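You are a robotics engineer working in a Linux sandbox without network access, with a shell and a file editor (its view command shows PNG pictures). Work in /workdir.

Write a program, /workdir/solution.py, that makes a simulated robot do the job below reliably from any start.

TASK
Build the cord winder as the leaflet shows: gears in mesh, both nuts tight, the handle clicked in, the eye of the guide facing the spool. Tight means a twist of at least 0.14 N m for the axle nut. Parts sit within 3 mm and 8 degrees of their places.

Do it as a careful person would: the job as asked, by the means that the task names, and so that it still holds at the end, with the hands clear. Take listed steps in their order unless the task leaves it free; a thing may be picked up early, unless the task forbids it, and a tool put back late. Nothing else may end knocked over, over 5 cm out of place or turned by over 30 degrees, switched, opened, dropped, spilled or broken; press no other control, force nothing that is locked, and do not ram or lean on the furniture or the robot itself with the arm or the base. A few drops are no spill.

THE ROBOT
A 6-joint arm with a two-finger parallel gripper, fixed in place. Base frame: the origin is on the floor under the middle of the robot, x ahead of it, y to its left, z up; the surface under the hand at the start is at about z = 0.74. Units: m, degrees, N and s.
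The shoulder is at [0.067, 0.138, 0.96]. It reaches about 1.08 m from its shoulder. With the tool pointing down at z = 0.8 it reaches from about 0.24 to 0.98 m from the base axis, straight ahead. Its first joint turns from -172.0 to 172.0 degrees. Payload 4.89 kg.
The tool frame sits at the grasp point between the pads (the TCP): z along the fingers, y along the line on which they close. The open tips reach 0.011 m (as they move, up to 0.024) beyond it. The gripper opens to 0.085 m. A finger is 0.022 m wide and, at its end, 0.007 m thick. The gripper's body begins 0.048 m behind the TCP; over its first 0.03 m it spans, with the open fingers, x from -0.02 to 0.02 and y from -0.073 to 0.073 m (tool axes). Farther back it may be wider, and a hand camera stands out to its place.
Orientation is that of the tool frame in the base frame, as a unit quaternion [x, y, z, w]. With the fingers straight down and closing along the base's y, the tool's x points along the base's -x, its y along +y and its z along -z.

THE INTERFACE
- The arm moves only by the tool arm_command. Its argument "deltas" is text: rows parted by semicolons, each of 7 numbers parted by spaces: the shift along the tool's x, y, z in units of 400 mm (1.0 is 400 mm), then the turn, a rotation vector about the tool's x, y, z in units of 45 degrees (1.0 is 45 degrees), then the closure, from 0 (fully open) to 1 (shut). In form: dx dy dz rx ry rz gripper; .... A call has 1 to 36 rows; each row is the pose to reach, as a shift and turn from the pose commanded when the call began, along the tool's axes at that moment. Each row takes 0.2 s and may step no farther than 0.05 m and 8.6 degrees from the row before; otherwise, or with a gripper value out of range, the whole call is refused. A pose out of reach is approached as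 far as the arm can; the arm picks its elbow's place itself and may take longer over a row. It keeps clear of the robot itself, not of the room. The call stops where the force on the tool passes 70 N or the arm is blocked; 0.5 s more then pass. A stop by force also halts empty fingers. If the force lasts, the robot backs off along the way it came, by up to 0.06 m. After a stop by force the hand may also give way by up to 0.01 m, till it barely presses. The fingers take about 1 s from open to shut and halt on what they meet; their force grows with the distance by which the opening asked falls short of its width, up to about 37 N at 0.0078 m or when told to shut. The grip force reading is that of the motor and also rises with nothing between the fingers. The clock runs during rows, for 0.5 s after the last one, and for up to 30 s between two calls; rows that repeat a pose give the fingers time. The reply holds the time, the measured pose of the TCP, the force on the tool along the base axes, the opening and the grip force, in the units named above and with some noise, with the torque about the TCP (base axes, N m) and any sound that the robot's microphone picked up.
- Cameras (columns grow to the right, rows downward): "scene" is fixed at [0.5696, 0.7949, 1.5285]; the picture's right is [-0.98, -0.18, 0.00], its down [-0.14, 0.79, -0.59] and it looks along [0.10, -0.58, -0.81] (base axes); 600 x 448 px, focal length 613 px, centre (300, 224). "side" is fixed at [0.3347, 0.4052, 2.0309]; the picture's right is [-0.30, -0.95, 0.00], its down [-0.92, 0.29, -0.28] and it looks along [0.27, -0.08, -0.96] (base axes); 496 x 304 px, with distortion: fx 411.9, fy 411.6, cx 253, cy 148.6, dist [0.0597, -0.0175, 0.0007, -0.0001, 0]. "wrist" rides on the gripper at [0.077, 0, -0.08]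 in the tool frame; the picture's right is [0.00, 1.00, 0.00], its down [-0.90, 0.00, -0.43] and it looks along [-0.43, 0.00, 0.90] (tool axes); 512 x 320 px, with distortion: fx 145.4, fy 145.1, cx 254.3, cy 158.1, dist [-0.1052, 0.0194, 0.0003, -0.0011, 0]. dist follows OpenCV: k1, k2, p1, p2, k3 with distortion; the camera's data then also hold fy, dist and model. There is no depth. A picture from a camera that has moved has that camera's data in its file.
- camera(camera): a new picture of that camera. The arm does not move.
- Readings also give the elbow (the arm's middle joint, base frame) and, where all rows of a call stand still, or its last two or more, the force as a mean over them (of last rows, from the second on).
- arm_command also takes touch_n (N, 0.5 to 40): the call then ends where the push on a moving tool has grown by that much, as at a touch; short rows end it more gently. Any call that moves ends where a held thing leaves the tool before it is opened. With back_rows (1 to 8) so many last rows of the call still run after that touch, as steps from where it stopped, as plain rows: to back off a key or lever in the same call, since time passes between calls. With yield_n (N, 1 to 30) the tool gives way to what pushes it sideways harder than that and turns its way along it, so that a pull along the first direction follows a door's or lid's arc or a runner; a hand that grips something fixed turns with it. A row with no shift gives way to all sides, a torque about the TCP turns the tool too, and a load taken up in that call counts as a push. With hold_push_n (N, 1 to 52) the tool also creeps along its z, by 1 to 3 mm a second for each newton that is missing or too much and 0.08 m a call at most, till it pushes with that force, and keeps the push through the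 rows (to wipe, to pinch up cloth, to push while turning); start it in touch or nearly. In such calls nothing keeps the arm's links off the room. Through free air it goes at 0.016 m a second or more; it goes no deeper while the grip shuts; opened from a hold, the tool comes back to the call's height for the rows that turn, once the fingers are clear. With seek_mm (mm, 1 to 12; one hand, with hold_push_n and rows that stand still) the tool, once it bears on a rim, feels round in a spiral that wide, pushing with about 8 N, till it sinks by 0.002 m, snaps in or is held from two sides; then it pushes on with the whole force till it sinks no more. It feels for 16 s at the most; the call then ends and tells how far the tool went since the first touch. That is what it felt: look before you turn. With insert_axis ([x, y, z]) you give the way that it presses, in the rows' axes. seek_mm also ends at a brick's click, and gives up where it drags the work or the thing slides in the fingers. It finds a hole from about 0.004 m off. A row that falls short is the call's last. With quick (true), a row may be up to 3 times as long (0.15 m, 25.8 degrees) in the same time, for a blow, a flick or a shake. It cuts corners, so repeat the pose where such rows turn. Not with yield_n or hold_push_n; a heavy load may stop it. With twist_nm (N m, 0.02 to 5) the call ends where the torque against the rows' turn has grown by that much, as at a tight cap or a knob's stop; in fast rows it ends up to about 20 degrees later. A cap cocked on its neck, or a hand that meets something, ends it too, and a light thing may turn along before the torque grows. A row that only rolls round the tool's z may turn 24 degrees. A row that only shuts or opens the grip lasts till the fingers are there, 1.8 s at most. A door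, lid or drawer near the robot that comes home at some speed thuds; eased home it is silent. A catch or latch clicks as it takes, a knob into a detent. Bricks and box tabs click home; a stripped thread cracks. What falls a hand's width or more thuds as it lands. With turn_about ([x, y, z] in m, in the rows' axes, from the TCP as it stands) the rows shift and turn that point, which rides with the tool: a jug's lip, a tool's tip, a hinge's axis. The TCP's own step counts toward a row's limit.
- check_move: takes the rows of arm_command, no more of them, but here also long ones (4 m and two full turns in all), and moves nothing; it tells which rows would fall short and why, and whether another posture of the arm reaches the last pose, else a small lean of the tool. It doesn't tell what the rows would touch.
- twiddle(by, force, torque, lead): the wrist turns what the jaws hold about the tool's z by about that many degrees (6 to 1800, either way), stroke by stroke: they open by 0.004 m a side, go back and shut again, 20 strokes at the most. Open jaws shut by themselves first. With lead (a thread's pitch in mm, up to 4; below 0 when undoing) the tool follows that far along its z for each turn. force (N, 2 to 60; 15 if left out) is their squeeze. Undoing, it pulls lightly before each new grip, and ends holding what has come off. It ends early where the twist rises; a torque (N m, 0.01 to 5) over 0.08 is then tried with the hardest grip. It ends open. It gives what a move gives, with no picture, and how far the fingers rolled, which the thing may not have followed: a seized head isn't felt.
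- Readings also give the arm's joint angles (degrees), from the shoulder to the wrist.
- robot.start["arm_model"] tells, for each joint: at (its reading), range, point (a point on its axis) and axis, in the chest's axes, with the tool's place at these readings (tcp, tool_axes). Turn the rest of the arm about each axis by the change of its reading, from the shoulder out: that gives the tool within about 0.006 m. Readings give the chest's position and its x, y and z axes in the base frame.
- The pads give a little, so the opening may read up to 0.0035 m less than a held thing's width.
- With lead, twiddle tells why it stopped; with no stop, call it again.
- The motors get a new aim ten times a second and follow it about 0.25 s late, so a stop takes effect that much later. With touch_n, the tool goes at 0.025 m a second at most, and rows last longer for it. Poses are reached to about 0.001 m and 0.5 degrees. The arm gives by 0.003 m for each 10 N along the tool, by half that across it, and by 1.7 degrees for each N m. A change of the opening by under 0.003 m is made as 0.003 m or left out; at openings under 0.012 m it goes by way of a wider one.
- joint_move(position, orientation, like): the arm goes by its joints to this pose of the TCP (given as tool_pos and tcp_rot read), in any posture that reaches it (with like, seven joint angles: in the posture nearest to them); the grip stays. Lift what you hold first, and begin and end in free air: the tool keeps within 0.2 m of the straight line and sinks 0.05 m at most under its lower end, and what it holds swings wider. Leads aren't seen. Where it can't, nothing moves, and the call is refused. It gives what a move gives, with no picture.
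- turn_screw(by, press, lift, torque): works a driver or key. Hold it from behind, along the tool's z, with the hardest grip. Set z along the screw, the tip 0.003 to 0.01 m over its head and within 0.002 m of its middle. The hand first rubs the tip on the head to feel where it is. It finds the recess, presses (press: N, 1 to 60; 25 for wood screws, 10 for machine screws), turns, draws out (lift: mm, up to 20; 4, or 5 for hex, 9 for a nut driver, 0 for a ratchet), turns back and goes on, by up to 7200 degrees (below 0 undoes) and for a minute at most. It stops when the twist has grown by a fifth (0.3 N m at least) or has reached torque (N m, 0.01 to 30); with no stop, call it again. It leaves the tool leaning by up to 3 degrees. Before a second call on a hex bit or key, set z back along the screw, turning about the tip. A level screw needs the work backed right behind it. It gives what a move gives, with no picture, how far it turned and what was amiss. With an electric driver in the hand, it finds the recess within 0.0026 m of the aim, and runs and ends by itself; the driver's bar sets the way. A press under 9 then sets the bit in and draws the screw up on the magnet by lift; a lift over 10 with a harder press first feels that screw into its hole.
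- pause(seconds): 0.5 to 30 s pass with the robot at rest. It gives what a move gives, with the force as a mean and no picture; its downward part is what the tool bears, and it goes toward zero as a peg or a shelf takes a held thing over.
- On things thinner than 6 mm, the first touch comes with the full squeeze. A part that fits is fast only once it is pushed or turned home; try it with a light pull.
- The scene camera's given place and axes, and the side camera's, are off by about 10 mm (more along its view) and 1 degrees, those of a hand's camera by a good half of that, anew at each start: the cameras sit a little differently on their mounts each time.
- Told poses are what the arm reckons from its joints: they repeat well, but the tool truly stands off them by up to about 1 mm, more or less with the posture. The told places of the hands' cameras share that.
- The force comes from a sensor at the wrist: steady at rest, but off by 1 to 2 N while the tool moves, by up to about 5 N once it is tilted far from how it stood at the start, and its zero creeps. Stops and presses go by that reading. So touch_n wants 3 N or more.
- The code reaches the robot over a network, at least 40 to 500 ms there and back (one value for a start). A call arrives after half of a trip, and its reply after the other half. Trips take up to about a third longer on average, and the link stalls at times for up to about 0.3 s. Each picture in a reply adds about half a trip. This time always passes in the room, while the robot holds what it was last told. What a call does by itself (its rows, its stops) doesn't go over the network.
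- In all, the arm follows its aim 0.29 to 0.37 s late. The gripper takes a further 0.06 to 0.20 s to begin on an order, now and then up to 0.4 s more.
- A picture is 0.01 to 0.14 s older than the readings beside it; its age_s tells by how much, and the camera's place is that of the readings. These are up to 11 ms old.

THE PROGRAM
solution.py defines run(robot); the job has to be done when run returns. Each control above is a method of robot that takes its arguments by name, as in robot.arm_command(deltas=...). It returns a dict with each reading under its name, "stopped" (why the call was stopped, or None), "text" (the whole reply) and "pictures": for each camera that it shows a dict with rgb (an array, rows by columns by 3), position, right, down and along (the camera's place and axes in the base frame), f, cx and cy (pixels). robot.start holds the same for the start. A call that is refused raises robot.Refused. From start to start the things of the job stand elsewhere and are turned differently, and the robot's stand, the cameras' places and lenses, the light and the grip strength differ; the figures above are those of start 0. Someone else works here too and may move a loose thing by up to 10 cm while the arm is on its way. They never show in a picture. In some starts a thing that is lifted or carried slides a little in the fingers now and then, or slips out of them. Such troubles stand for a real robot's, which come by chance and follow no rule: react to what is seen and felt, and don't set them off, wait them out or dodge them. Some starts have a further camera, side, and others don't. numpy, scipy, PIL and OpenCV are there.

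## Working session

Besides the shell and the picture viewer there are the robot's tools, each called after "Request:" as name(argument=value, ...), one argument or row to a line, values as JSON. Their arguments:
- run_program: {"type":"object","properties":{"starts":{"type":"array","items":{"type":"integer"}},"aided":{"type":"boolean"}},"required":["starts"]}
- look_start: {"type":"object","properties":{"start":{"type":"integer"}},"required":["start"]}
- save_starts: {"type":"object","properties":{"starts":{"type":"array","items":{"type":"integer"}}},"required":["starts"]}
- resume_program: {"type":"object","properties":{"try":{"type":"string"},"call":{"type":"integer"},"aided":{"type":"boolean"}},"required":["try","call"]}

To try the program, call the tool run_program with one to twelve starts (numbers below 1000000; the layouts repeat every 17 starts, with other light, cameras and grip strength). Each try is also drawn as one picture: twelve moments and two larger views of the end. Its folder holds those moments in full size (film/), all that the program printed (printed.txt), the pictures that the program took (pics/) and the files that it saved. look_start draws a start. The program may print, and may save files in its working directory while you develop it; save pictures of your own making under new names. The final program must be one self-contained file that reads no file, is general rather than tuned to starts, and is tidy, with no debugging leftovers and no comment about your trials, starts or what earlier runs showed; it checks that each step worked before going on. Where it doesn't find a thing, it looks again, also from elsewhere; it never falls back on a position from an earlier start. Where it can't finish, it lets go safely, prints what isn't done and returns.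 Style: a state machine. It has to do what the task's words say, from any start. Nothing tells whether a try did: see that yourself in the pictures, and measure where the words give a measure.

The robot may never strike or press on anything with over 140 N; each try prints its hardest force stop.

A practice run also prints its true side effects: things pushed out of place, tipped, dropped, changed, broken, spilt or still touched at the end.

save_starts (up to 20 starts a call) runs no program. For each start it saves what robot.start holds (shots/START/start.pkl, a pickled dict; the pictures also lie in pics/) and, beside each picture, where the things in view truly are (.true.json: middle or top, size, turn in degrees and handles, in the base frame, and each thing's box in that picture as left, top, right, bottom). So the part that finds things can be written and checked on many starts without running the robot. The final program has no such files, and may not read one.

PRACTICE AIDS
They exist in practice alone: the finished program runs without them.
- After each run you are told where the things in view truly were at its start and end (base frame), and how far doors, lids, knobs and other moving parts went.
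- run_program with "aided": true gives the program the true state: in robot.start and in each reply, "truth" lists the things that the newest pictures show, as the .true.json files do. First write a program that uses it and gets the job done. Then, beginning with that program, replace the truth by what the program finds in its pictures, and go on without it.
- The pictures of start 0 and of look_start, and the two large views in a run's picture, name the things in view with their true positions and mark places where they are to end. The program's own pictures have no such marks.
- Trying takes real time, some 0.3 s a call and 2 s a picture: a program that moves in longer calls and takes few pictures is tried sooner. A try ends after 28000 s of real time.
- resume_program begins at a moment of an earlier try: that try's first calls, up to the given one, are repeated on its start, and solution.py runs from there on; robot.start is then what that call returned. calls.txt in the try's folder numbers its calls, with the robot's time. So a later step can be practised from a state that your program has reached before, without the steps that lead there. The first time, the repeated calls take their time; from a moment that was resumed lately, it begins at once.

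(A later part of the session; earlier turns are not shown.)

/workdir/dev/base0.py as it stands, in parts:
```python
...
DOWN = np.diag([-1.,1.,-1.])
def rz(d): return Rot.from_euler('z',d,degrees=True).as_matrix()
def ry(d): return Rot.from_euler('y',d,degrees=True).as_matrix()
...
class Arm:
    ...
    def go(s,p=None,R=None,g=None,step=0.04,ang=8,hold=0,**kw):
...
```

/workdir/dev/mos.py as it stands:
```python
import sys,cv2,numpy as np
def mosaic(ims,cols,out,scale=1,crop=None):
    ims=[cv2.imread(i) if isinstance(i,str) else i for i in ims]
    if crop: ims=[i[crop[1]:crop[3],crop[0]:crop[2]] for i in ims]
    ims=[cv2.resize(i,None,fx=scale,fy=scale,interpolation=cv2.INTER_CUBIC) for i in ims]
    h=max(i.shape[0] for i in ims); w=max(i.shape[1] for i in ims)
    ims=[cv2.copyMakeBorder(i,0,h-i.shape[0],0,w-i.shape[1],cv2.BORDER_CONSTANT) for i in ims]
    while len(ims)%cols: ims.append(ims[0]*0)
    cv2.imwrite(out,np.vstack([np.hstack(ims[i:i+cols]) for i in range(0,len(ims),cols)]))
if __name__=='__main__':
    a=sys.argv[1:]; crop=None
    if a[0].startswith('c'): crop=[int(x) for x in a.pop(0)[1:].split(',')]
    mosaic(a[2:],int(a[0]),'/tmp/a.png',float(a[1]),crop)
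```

View /tmp/a.png

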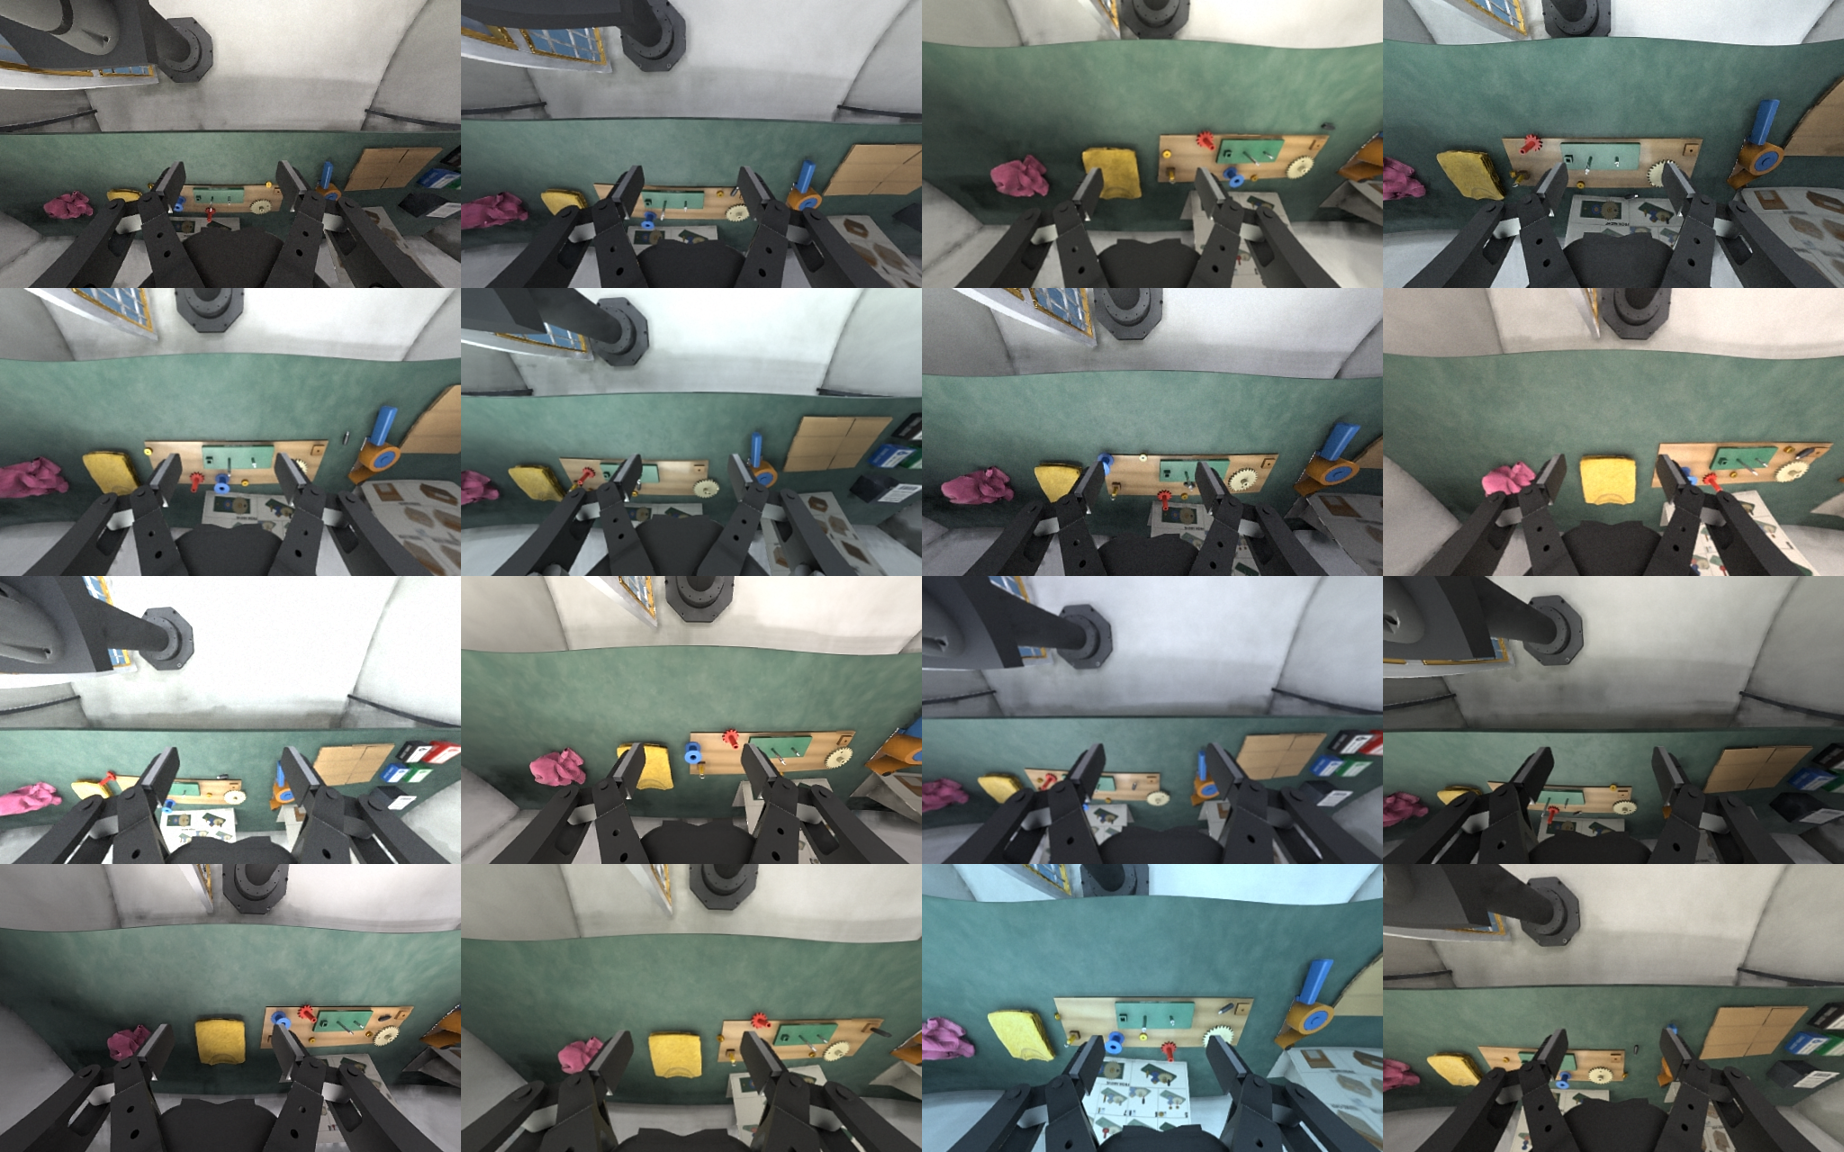

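```bash
cd /workdir && cat dev/base0.py > solution.py; cat >> solution.py <<'EOF'
CAM=np.array([0.077,0,-0.0803])
def run(robot):
    a=Arm(robot)
    print(robot.start['truth'] if 0 else type(robot.start['truth']))
    tr=robot.start['truth']; tr=tr['things'] if isinstance(tr,dict) else tr
    T={t['name']:np.array(t['centre']) for t in tr}
    B=T['cord guide']+[-0.08,0.27,0]; B[2]=0.761
    log=[]
    def shot(n):
        r=robot.camera(camera='wrist'); log.append((n,r['pictures']['wrist'],{k:v for k,v in a.last.items()},a.p.copy(),a.R.copy()))
    a.go([B[0]-0.03,B[1],0.98],DOWN); shot('cal')
    for i in range(3): a.last=robot.pause(seconds=0.5); shot('rep')
    for yaw in (0,45,90,135,-45,-90,-135):
        a.go([B[0],B[1],0.875],rz(yaw)@DOWN,hold=1) if yaw!=-45 else (a.go(R=DOWN),a.go(R=rz(yaw)@DOWN,hold=1)); shot('cal')
    a.go(R=DOWN)
    for dx,dy in ((-.06,0),(0,.1),(0,-.1),(0.06,0)):
        a.go([B[0]+dx,B[1]+dy,0.875],DOWN,hold=1); shot('cal')
    def look(n,t,yaw,tilt,back,camz,side=0):
        R=rz(yaw)@ry(-tilt)@DOWN
        c=np.array([t[0],t[1],0])+rz(yaw)@[-back,side,camz]
        p=c-R@CAM
        a.go([a.p[0],a.p[1],max(0.89,a.p[2])]); a.go([p[0],p[1],max(0.89,p[2])],R); a.go(p,hold=1); shot(n); print(n,a.last['stopped'],a.last['force'])
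    for dy in (0.048,-0.026,-0.09):
        t=B+[0,dy,0]
        look('ax',t,0,35,0.05,0.88)
    look('ax',B+[0,0.048,0],0,30,0.045,0.85)
    look('ax',B+[0,-0.12,0],0,30,0.04,0.83)
    g=T['cord guide']
    look('guide',g,0,35,0.05,0.86); look('guide',g,45,35,0.05,0.86); look('guide',g,80,35,0.05,0.86)
    g=T['large gear']
    look('large',g,0,30,0.0,0.85);look('large',g,0,30,0.06,0.83); look('large',g,-60,30,0.06,0.83)
    g=T['crank handle']
    look('handle',g,0,30,0.01,0.83);look('handle',g,-45,25,0.03,0.825)
    g=B+[-0.02,0.275,0]
    look('block',g,0,30,0.02,0.83)
    g=T['small gear']
    look('small',g,0,35,0.0,0.86);look('small',g,0,35,0.06,0.85)
    g=T['cord spool']
    look('spool',g,0,35,0.0,0.86);look('spool',g,0,30,0.08,0.845)
    g=T['axle nut']
    look('nut',g,50,10,0.06,0.87)
    pickle.dump(log,open('log.pkl','wb'))
EOF
```

```text
(no output)
```

Request:
run_program(
  starts=[13],
  aided=true,
)

```text
start 13: the program ran to its end; ended at 134 s after 108 calls; force stops 0; side effects: none; picture: runs/004_start13/film.png
truly, at the start (base frame, m): large gear middle [0.784, 0.512, 0.763], turned 102.0 degrees; small gear middle [0.658, 0.083, 0.78], turned 95.0 degrees; cord spool middle [0.683, -0.011, 0.773], turned -161.0 degrees; cord guide middle [0.777, -0.02, 0.781], turned 0.0 degrees; axle nut middle [0.77, 0.419, 0.755], turned 8.0 degrees; axle nut middle [0.789, 0.15, 0.755], turned -180.0 degrees; crank handle middle [0.689, 0.448, 0.757], turned 153.0 degrees; folded yellow t-shirt middle [0.793, -0.217, 0.771], turned -89.0 degrees; folded yellow t-shirt middle [0.804, -0.224, 0.75], turned -91.0 degrees
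truly, at the end (base frame, m): large gear middle [0.784, 0.512, 0.763], turned 102.0 degrees; small gear middle [0.658, 0.083, 0.78], turned 95.0 degrees; cord spool middle [0.683, -0.011, 0.773], turned -161.0 degrees; cord guide middle [0.777, -0.02, 0.781], turned 0.0 degrees; axle nut middle [0.77, 0.419, 0.755], turned 8.0 degrees; axle nut middle [0.789, 0.15, 0.755], turned -180.0 degrees; crank handle middle [0.689, 0.448, 0.757], turned 153.0 degrees; winder board middle [0.737, 0.25, 0.751], turned -90.0 degrees; winder base middle [0.697, 0.25, 0.794], turned -90.0 degrees; winder leaflet middle [0.99, 0.284, 0.873], turned -92.0 degrees; folded yellow t-shirt middle [0.793, -0.217, 0.771], turned -89.0 degrees; folded yellow t-shirt middle [0.804, -0.224, 0.75], turned -91.0 degrees
<class 'list'>
ax None [0.8, 0.4, -0.1]
ax None [0.6, 0.2, 0.1]
ax None [0.5, -0.2, 0.4]
ax None [0.4, 0.2, -0.3]
ax None [0.7, 0.0, 0.4]
guide None [0.9, 0.4, 0.2]
guide None [0.0, -0.7, 0.4]
guide None [-0.2, -0.8, 0.7]
large None [0.5, 0.2, -0.2]
large None [0.8, 0.4, 0.2]
large None [0.8, 1.2, 0.3]
handle None [0.6, -0.1, 0.1]
handle None [0.7, 0.9, 0.0]
block None [0.7, -0.2, 0.2]
small None [0.1, 0.3, 0.3]
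small None [0.7, 0.3, 0.3]
spool None [0.6, 0.2, 0.0]
spool None [0.7, 0.1, 0.0]
nut None [-0.1, -0.4, -0.4]
```

```bash
cd /workdir; ls runs/004_start13; python3 -c "
import pickle,numpy as np,sys
sys.path.insert(0,'dev')
from mos import mosaic
from scipy.spatial.transform import Rotation as R
np.set_printoptions(precision=2,suppress=True,linewidth=200)
L=pickle.load(open('runs/004_start13/log.pkl','rb'))
a=np.radians(25.5)
C=np.array([[0,1,0],[-np.cos(a),0,-np.sin(a)],[-np.sin(a),0,np.cos(a)]]).T
for n,w,r,p,M in L[:20]:
    Rc=np.array([w['right'],w['down'],w['along']]).T; Rt=Rc@C.T
    Rq=R.from_quat(r['tcp_rot']).as_matrix()
    print(n,'pos err',(np.array(r['tool_pos'])-p)*1e3,'rot(cam)',R.from_matrix(Rt@M.T).as_rotvec(degrees=True),'rot(q)',R.from_matrix(Rq@M.T).as_rotvec(degrees=True),'cam in tool',Rt.T@(w['position']-r['tool_pos'])*1e3)
mosaic([l[1]['rgb'][:,:,::-1] for l in L[15:23]],4,'/tmp/a.png',2.3,(156,0,356,200))
mosaic([l[1]['rgb'][:,:,::-1] for l in L[23:]],4,'/tmp/b.png',2,(136,0,376,190))
"
```

```text
calls.txt
film
film.png
log.pkl
pics
printed.txt
solution.py
cal pos err [-0.4  0.6 -0.3] rot(cam) [-0.1   0.07 -0.05] rot(q) [-0.23  0.11  0.  ] cam in tool [ 76.9    0.1  -80.11]
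rep pos err [-0.2  0.1 -0.5] rot(cam) [-0.09  0.06 -0.05] rot(q) [-0.11  0.    0.  ] cam in tool [ 77.18   0.4  -80.32]
rep pos err [-0.2  0.1 -0.5] rot(cam) [-0.09  0.06 -0.05] rot(q) [-0.11  0.    0.  ] cam in tool [ 77.18   0.4  -80.32]
rep pos err [-0.2  0.2 -0.5] rot(cam) [-0.09  0.06 -0.05] rot(q) [-0.11  0.    0.  ] cam in tool [ 77.19   0.2  -80.32]
cal pos err [-0.3 -0.6 -0.4] rot(cam) [-0.09  0.09 -0.04] rot(q) [-0.11  0.11  0.  ] cam in tool [ 76.83   0.73 -80.38]
cal pos err [-0.3 -0.5 -0.2] rot(cam) [-0.05  0.07 -0.13] rot(q) [-0.04  0.11 -0.08] cam in tool [ 76.55   0.2  -80.49]
cal pos err [-0.3 -0.5 -0.1] rot(cam) [-0.04  0.1   0.07] rot(q) [-0.08  0.08  0.16] cam in tool [ 76.35  -0.27 -80.45]
cal pos err [-0.2 -0.5  0.1] rot(cam) [-0.06  0.12 -0.09] rot(q) [-0.11  0.04 -0.03] cam in tool [ 76.67  -0.59 -80.45]
cal pos err [ 0.2 -0.3 -0.2] rot(cam) [-0.19  0.04  0.14] rot(q) [-0.21  0.09  0.23] cam in tool [ 77.06   0.38 -80.34]
cal pos err [ 0.6 -0.3  0.1] rot(cam) [-0.18  0.13  0.14] rot(q) [-0.24  0.08  0.16] cam in tool [ 77.24   0.01 -80.25]
cal pos err [ 0.3 -0.3 -0.7] rot(cam) [ 0.07 -0.03 -0.02] rot(q) [-0.   -0.    0.03] cam in tool [ 77.17  -0.36 -80.51]
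cal pos err [ 0.6 -0.2 -0.4] rot(cam) [ 0.11  0.19 -0.03] rot(q) [ 0.11  0.11 -0.  ] cam in tool [ 77.28   0.22 -80.55]
cal pos err [ 0.3  0.  -0.7] rot(cam) [ 0.11  0.18 -0.04] rot(q) [0.11 0.23 0.  ] cam in tool [ 76.85   0.3  -80.26]
cal pos err [ 0.4 -0.3 -0.2] rot(cam) [ 0.15  0.2  -0.02] rot(q) [0.23 0.23 0.  ] cam in tool [ 76.88   0.08 -80.33]
cal pos err [-0.1  0.3  0. ] rot(cam) [ 0.11  0.21 -0.01] rot(q) [0.11 0.23 0.  ] cam in tool [ 77.1    0.24 -80.22]
ax pos err [-0.33 -0.4  -0.49] rot(cam) [ 0.16 -0.07 -0.04] rot(q) [ 0.11 -0.17  0.03] cam in tool [ 76.67   0.58 -79.98]
ax pos err [-0.13 -0.2  -0.29] rot(cam) [ 0.17 -0.07 -0.03] rot(q) [ 0.11 -0.17  0.03] cam in tool [ 76.62   0.5  -80.04]
ax pos err [ 0.27 -0.5   0.01] rot(cam) [ 0.17 -0.06 -0.05] rot(q) [ 0.11 -0.17  0.03] cam in tool [ 76.76   0.58 -80.38]
ax pos err [-0.03 -0.3  -0.66] rot(cam) [ 0.06 -0.18 -0.1 ] rot(q) [ 0.14 -0.16 -0.08] cam in tool [ 76.68   0.44 -80.21]
ax pos err [-0.13 -0.1  -0.06] rot(cam) [ 0.09 -0.15 -0.11] rot(q) [ 0.14 -0.16 -0.08] cam in tool [ 76.78   0.44 -80.45]
```

View /tmp/a.png

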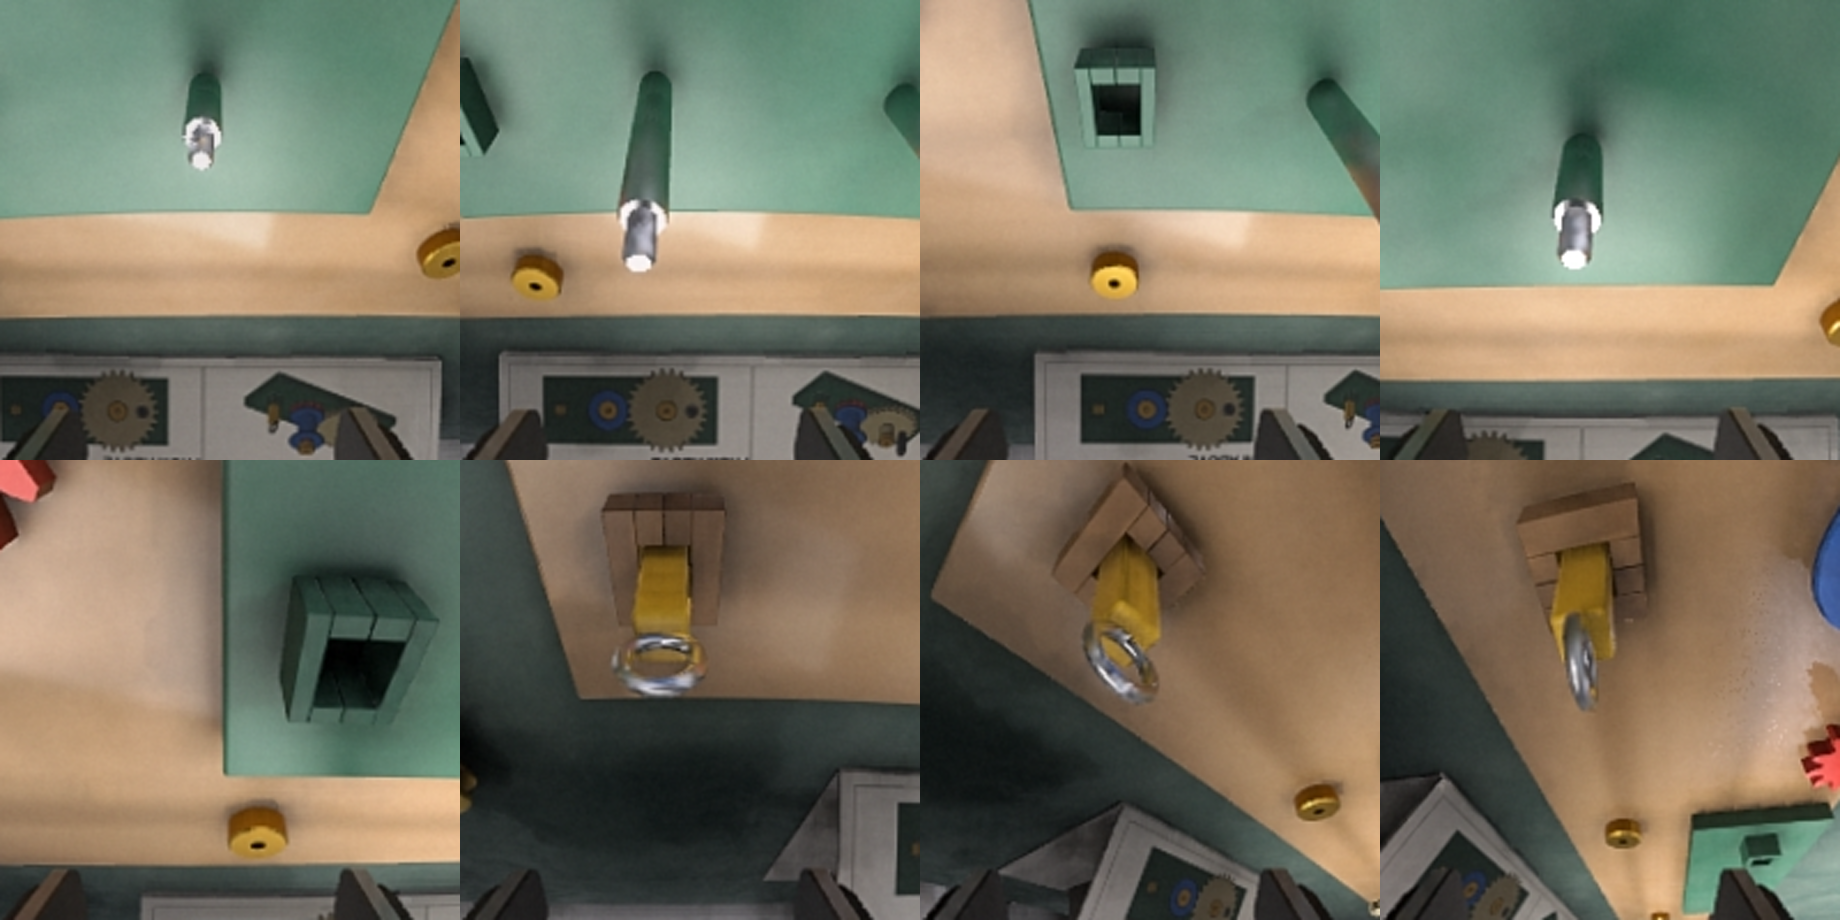

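View /tmp/b.png

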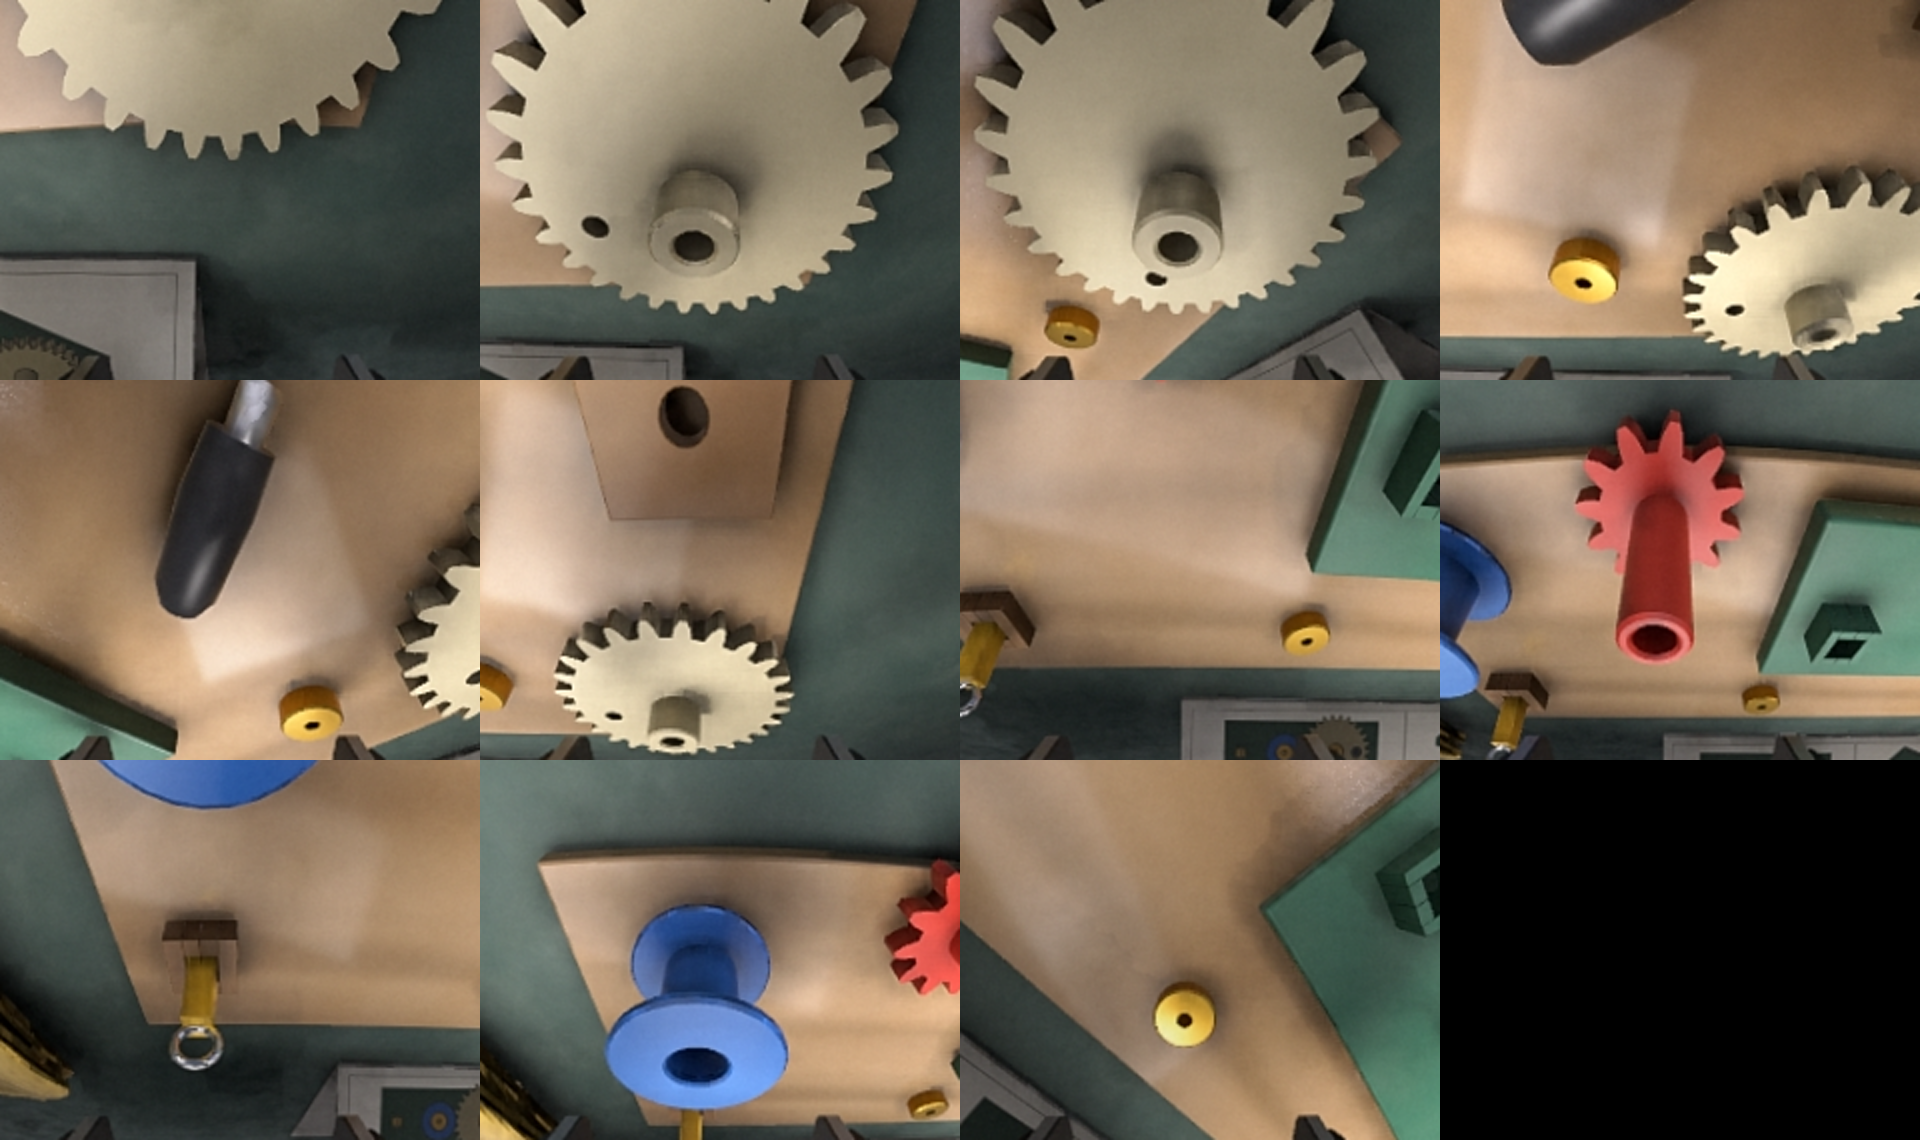

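```bash
mkdir -p /workdir/src && cd /workdir && cat > dev/core0.py <<'EOF'
import numpy as np, cv2, pickle
from scipy.spatial.transform import Rotation as Rot
from scipy.optimize import least_squares
np.set_printoptions(precision=3,suppress=True,linewidth=200)
MM=1e-3
def rv(v): return cv2.Rodrigues(np.asarray(v,float))[0]
def rz(d): return rv([0,0,np.radians(d)])
class View:
    def __init__(s,pic,mount=np.zeros(6)):
        s.rgb=pic['rgb']; s.sm=cv2.GaussianBlur(s.rgb.astype(np.float32),(0,0),0.6)
        u,_,vt=np.linalg.svd(np.column_stack([pic['right'],pic['down'],pic['along']])); s.R0=u@vt; s.c0=np.array(pic['position'])
        s.f=np.array([pic['f'],pic.get('fy',pic['f'])]); s.pp=np.array([pic['cx'],pic['cy']],float); s.dist=np.array(pic.get('dist',np.zeros(5)),float)
        s.mount(mount)
    def mount(s,m): s.R=s.R0@rv(m[3:]); s.c=s.c0+s.R0@m[:3]
    def project(s,P):
        q=(P-s.c)@s.R; x=q[...,0]/q[...,2]; y=q[...,1]/q[...,2]; r=x*x+y*y; k1,k2,p1,p2,k3=s.dist
        g=1+r*(k1+r*(k2+r*k3))
        return np.stack([x*g+2*p1*x*y+p2*(r+2*x*x),y*g+p1*(r+2*y*y)+2*p2*x*y],-1)*s.f+s.pp
    def ortho(s,c,half,res,ax=np.eye(3)):
        g=np.arange(-half,half+res/2,res); A,B=np.meshgrid(g,-g)
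        uv=s.project(np.array(c)+A[...,None]*ax[:,0]+B[...,None]*ax[:,1]).astype(np.float32)
        return cv2.remap(s.rgb,uv[...,0],uv[...,1],cv2.INTER_CUBIC)
    def search(s,P,T,reach):
        uv=s.project(P); t=s.project(P+T*1e-4)-uv; t/=np.linalg.norm(t,axis=1)[:,None]+1e-12; n=t[:,::-1]*[1,-1]
        o=np.arange(-reach-1,reach+1.01,0.5); m=(uv[:,None]+o[None,:,None]*n[:,None]).astype(np.float32)
        pr=cv2.remap(s.sm,m[...,0],m[...,1],cv2.INTER_CUBIC,borderMode=cv2.BORDER_REPLICATE)
        g=np.linalg.norm(pr[:,2:]-pr[:,:-2],axis=2); o=o[2:-2]
        a,b,c=g[:,:-2],g[:,1:-1],g[:,2:]
        sc=np.sqrt(b)*((b>=a)&(b>c))*np.exp(-(o/reach)**2); k=sc.argmax(1); i=np.arange(len(P))
        a,b,c=a[i,k],b[i,k],c[i,k]; d=o[k]+0.25*(a-c)/np.minimum(a-2*b+c,-1e-6)
        h,w=s.rgb.shape[:2]
        ok=(sc[i,k]>0)&(b>5)&(uv[:,0]>3)&(uv[:,0]<w-4)&(uv[:,1]>3)&(uv[:,1]<h-4)&((P-s.c)@s.R[:,2]>0.01)
        return uv+d[:,None]*n,n,ok,b
def line(a,b,n):
    a,b=np.array(a,float),np.array(b,float); t=(np.arange(n)+.5)/n
    return a+t[:,None]*(b-a),np.tile((b-a)/np.linalg.norm(b-a),(n,1))
def circle(c,r,n,a0=0,a1=360):
    t=np.radians(a0+(a1-a0)*(np.arange(n)+.5)/n)
    return np.array(c)+r*np.c_[np.cos(t),np.sin(t),0*t],np.c_[-np.sin(t),np.cos(t),0*t]
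def cat(L): return np.vstack([l[0] for l in L]),np.vstack([l[1] for l in L])
def rect(c,a,b,step):
    k=[np.array(c)+[x*a/2,y*b/2,0] for x,y in((-1,-1),(1,-1),(1,1),(-1,1))]
    return cat([line(k[i],k[(i+1)%4],step[i%2]) for i in range(4)])
def draw(v,P,sc=3,col=(255,0,255),im=None):
    im=cv2.resize(v.rgb[:,:,::-1],None,fx=sc,fy=sc,interpolation=cv2.INTER_CUBIC) if im is None else im
    for u in (v.project(P)+.5)*sc-.5:
        if abs(u).max()<1e4: cv2.circle(im,tuple(np.round(u*16).astype(int)),12,col,-1,cv2.LINE_AA,4)
    return im
EOF
cat > dev/m1.py <<'EOF'
from core0 import *
from mos import mosaic
L=pickle.load(open('../runs/004_start13/log.pkl','rb'))
V=[View(l[1]) for l in L]
U=[V[i] for i in [1]+list(range(4,20))]
def model(x):
    P,T=rect([0,0,0],0.09+x[10],0.23+x[11],(30,70)); R=rz(np.degrees(x[9]))
    return P@R.T+x[6:9],T@R.T
pp=V[0].pp.copy(); f=V[0].f.copy(); d0=V[0].dist.copy()
def setc(v,x): v.mount(x[:6]); v.pp=pp+x[12:14]*1000; v.f=f*(1+x[14]); v.dist=d0+[x[15],0,0,0,0]
for free in (0,1):
  x=np.r_[np.zeros(6),0.697,0.25,0.761,0,0,0,0,0,0,0]
  x0=x.copy()
  for reach in (12,8,5,3,2,2):
    P,T=model(x); M=[]
    for v in U:
        setc(v,x); q,n,ok,b=v.search(P,T,reach); ok&=q[:,1]<172; M.append((q,n,ok))
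    def res(x):
        P,T=model(x); out=[]
        for v,(q,n,ok) in zip(U,M): setc(v,x); out.append(((v.project(P)-q)*n).sum(1)[ok])
        return np.r_[np.concatenate(out),(x-x0)[10:]*(10 if free and reach<5 else 1e6)]
    r=least_squares(res,x,loss='cauchy',f_scale=reach/8,x_scale=1e-3); x=r.x
  print(x*1e3,np.median(abs(r.fun)),len(r.fun))
  print([round(np.median(abs(((v.project(model(x)[0])-q)*n).sum(1)[ok])),2) for v,(q,n,ok) in zip(U,M)])
np.save('/tmp/x13.npy',x)
mosaic([draw(v,model(x)[0],2) for v in U[1:8:2]],2,'/tmp/a.png',0.9)
EOF
cd dev && python3 m1.py
```

```text
[  4.11    4.845   6.206 -15.29   11.724   4.54  697.628 249.545 761.464  -0.731  -0.      0.     -0.     -0.      0.      0.   ] 0.2364353442812029 2422
[np.float64(0.33), np.float64(0.17), np.float64(0.39), np.float64(0.34), np.float64(0.16), np.float64(0.18), np.float64(0.33), np.float64(0.14), np.float64(0.13), np.float64(0.32), np.float64(0.26), np.float64(0.29), np.float64(0.08), np.float64(0.25), np.float64(0.15), np.float64(0.16), np.float64(0.11)]
[  3.959   6.389   4.837  -8.445   7.629   3.573 697.411 249.472 763.521  -0.66   -1.265  -0.147  -0.911  -0.516   2.887  -0.323] 0.13278744144205007 2429
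[np.float64(0.15), np.float64(0.08), np.float64(0.12), np.float64(0.14), np.float64(0.31), np.float64(0.08), np.float64(0.12), np.float64(0.39), np.float64(0.12), np.float64(0.16), np.float64(0.11), np.float64(0.14), np.float64(0.12), np.float64(0.15), np.float64(0.14), np.float64(0.18), np.float64(0.09)]
```

View /tmp/a.png

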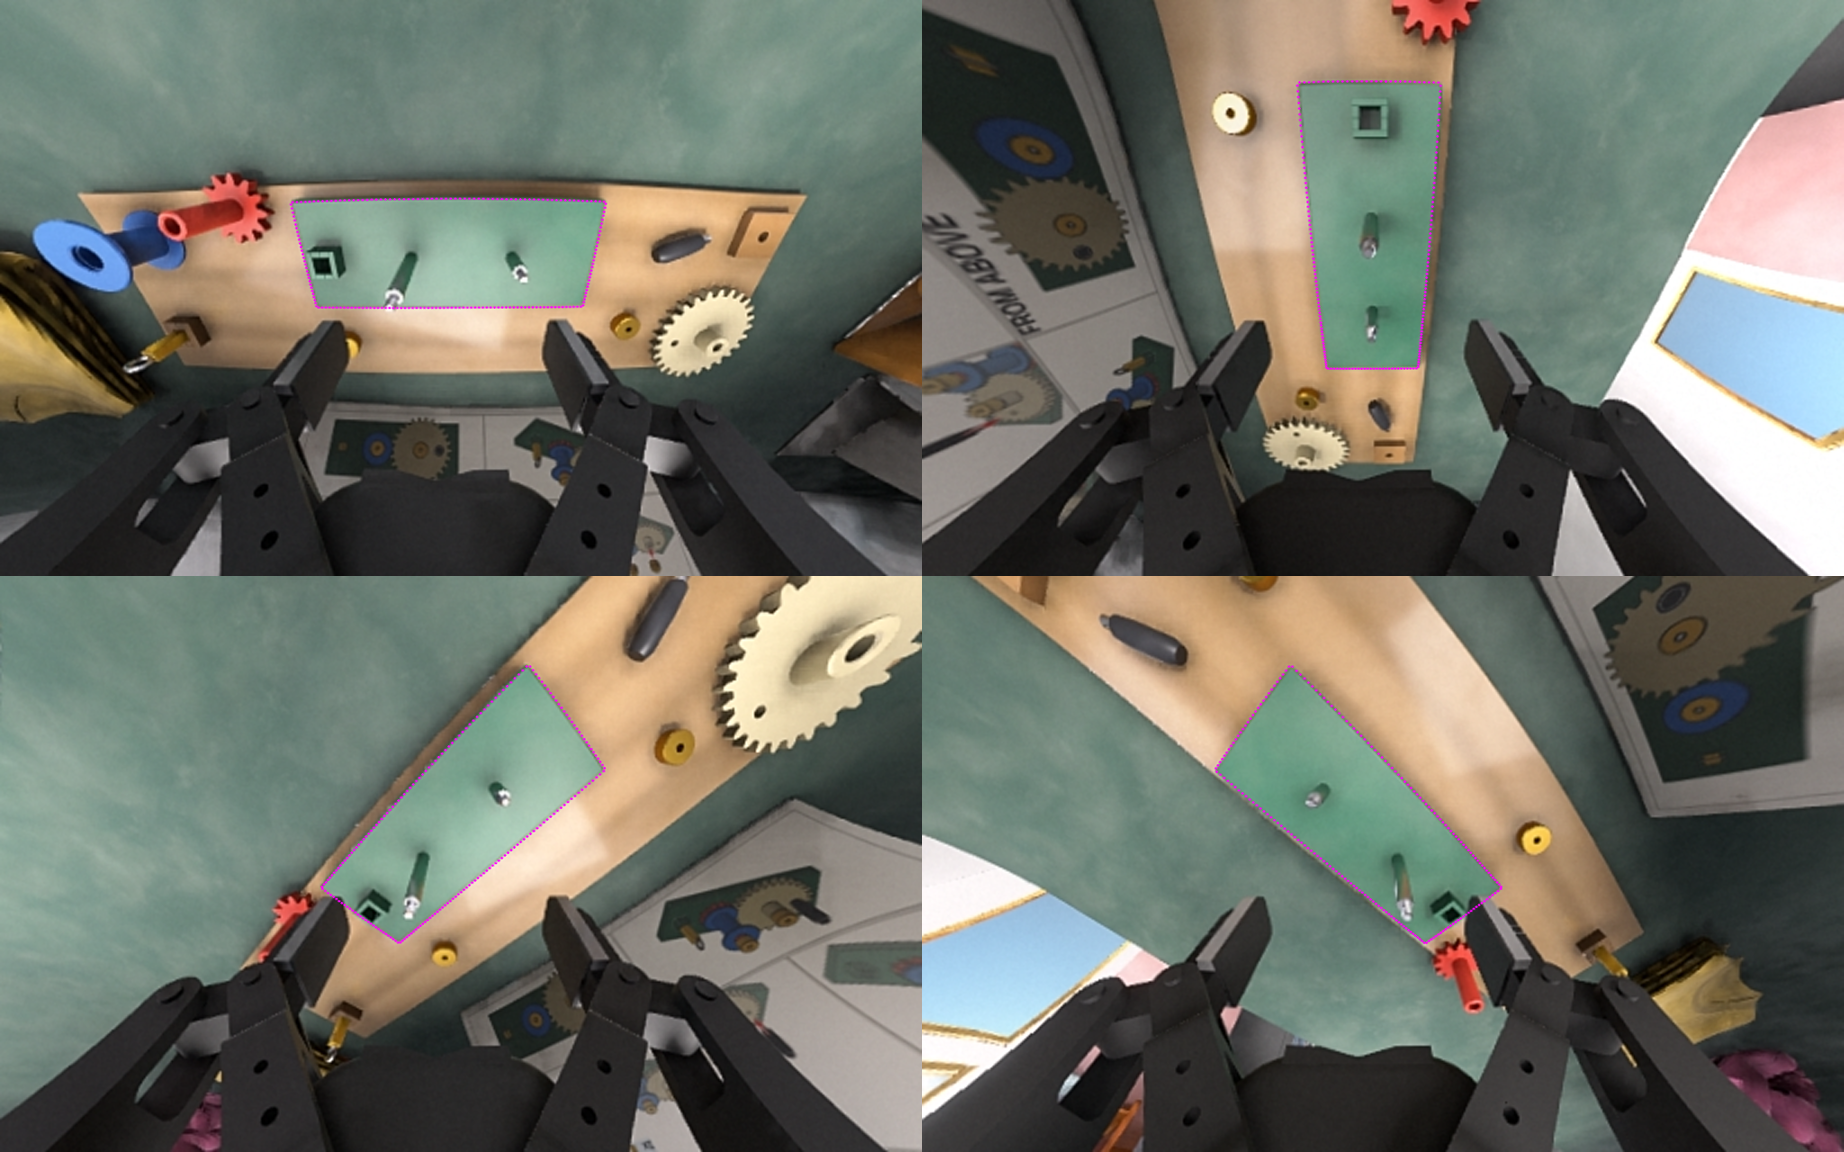

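```bash
cd /workdir/dev && cat > m2.py <<'EOF'
from core0 import *
L=pickle.load(open('../runs/004_start13/log.pkl','rb'))
V=[View(l[1]) for l in L[3:]]
x=np.load('/tmp/x13.npy'); pp=V[0].pp.copy(); f=V[0].f.copy(); d0=V[0].dist.copy()
def setc(v,x): v.mount(x[:6]); v.pp=pp+x[6:8]*1000; v.f=f*(1+x[8]); v.dist=d0+[x[9],0,0,0,0]
def rays(v,uv):
    K=np.array([[v.f[0],0,v.pp[0]],[0,v.f[1],v.pp[1]],[0,0,1]])
    n=cv2.undistortPointsIter(uv.reshape(-1,1,2).astype(float),K,v.dist,None,None,(3,30,1e-9)).reshape(-1,2); d=np.c_[n,np.ones(len(n))]@v.R.T
    return d/np.linalg.norm(d,axis=1)[:,None]
x=np.r_[x[:6],-.0005,-.0005,0,0]
for v in V: setc(v,x)
sift=cv2.SIFT_create(contrastThreshold=0.01,enable_precise_upscale=True)
mask=(np.std([v.rgb.mean(2) for v in V],0)>22).astype(np.uint8); mask=cv2.erode(mask,np.ones((7,7)))
F=[sift.detectAndCompute(cv2.cvtColor(v.rgb,cv2.COLOR_RGB2GRAY),mask) for v in V]
F=[(np.array([k.pt for k in a if k.size<8]),d[[k.size<8 for k in a]]) for a,d in F]
def epi(i,j,a,b):
    t=V[j].c-V[i].c; t/=np.linalg.norm(t); na=np.cross(t,a); nb=np.cross(t,b)
    return 145*(na*b).sum(1)/np.sqrt((na**2).sum(1)+(nb**2).sum(1))
M=[]; D=[rays(v,f_[0]) for v,f_ in zip(V,F)]
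for i in range(len(V)):
    for j in range(i):
        m=cv2.BFMatcher().knnMatch(F[i][1],F[j][1],k=2); m=np.array([(a.queryIdx,a.trainIdx) for a,b in m if a.distance<.7*b.distance])
        if len(m)<5: continue
        e=epi(i,j,D[i][m[:,0]],D[j][m[:,1]]); m=m[abs(e)<1.5]
        if len(m)>=5: M.append((i,j,m))
print(len(M),sum(len(m[2]) for m in M))
x0=x.copy()
for w in ([1e6]*4,[1,1,1e6,1e6],[1,1,1,1]):
    def res(x):
        for v in V: setc(v,x)
        D=[rays(v,f_[0]) for v,f_ in zip(V,F)]
        return np.r_[np.concatenate([epi(i,j,D[i][m[:,0]],D[j][m[:,1]]) for i,j,m in M]),(x-x0)[6:]*w]
    r=least_squares(res,x,loss='cauchy',f_scale=.2,x_scale=1e-3); print(r.x*1e3,np.median(abs(r.fun)),r.cost)
    if w[0]>1: np.save('/tmp/m13.npy',r.x[:6])
EOF
python3 m2.py
```

```text
292 3783
[ 4.117  6.37   4.957 -8.491  9.168  3.604 -0.5   -0.5    0.     0.   ] 0.12315205177909828 55.54020841568508
[ 3.88   6.289  4.93  -7.84   8.725  3.62  -0.719 -0.652  0.     0.   ] 0.1235420503648643 55.39484470539385
[ 3.911  6.268  4.844 -7.308  8.847  3.633 -0.678 -0.716 -0.228  0.537] 0.12194072583004698 55.294964985390806
```

```bash
cd /workdir/dev && sed -i "s/s.pp=np.array(\[pic\['cx'\],pic\['cy'\]\],float)/s.pp=np.array([pic['cx'],pic['cy']],float)-.5/" core0.py && cat > m3.py <<'EOF'
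from core0 import *
from mos import mosaic
L=pickle.load(open('../runs/004_start13/log.pkl','rb'))
m=np.load('/tmp/m13.npy'); V=[View(l[1],m) for l in L]
def tile(i,c,half,side=False,N=440,step=5):
    v=V[i]; ax=np.eye(3)
    if side:
        d=np.array(c)-v.c; d[2]=0; d/=np.linalg.norm(d); ax=np.c_[np.cross(d,[0,0,1]),[0,0,1],-d]
    im=v.ortho(c,half*MM,2*half*MM/N,ax)[:,:,::-1].copy(); im=(255*(im/255.)**.7).astype(np.uint8)
    for a in range(-100,101,step):
        for b in range(-100,101,step):
            cv2.circle(im,(round(N/2+a*N/2/half),round(N/2+b*N/2/half)),2 if a%(2*step)==0 and b%(2*step)==0 else 1,(0,0,255) if a==b==0 else (255,0,255),-1)
    cv2.putText(im,f'{i} {np.round(np.array(c)*1e3,1)} g{step}',(3,14),0,.45,(255,255,0),1)
    return im
if __name__=='__main__':
  bx,by=.6974,.2495
  mosaic([tile(18,[bx,by+.05,.79],30,1),tile(16,[bx,by-.026,.82],30,1),tile(17,[bx,by-.09,.779],20),tile(13,[.784,.512,.757],60,step=10),
  tile(24,[.784,.512,.757],60,step=10),tile(24,[.784,.512,.777],20),tile(27,[.689,.448,.7575],35),tile(28,[bx-.02,by+.275,.759],35),
  tile(30,[.658,.083,.757],30),tile(30,[.658,.083,.811],15),tile(32,[.683,-.011,.797],30),tile(31,[.777,-.02,.78],40,1)],4,'/tmp/a.png')
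EOF
python3 m3.py
```

```text
(no output)
```

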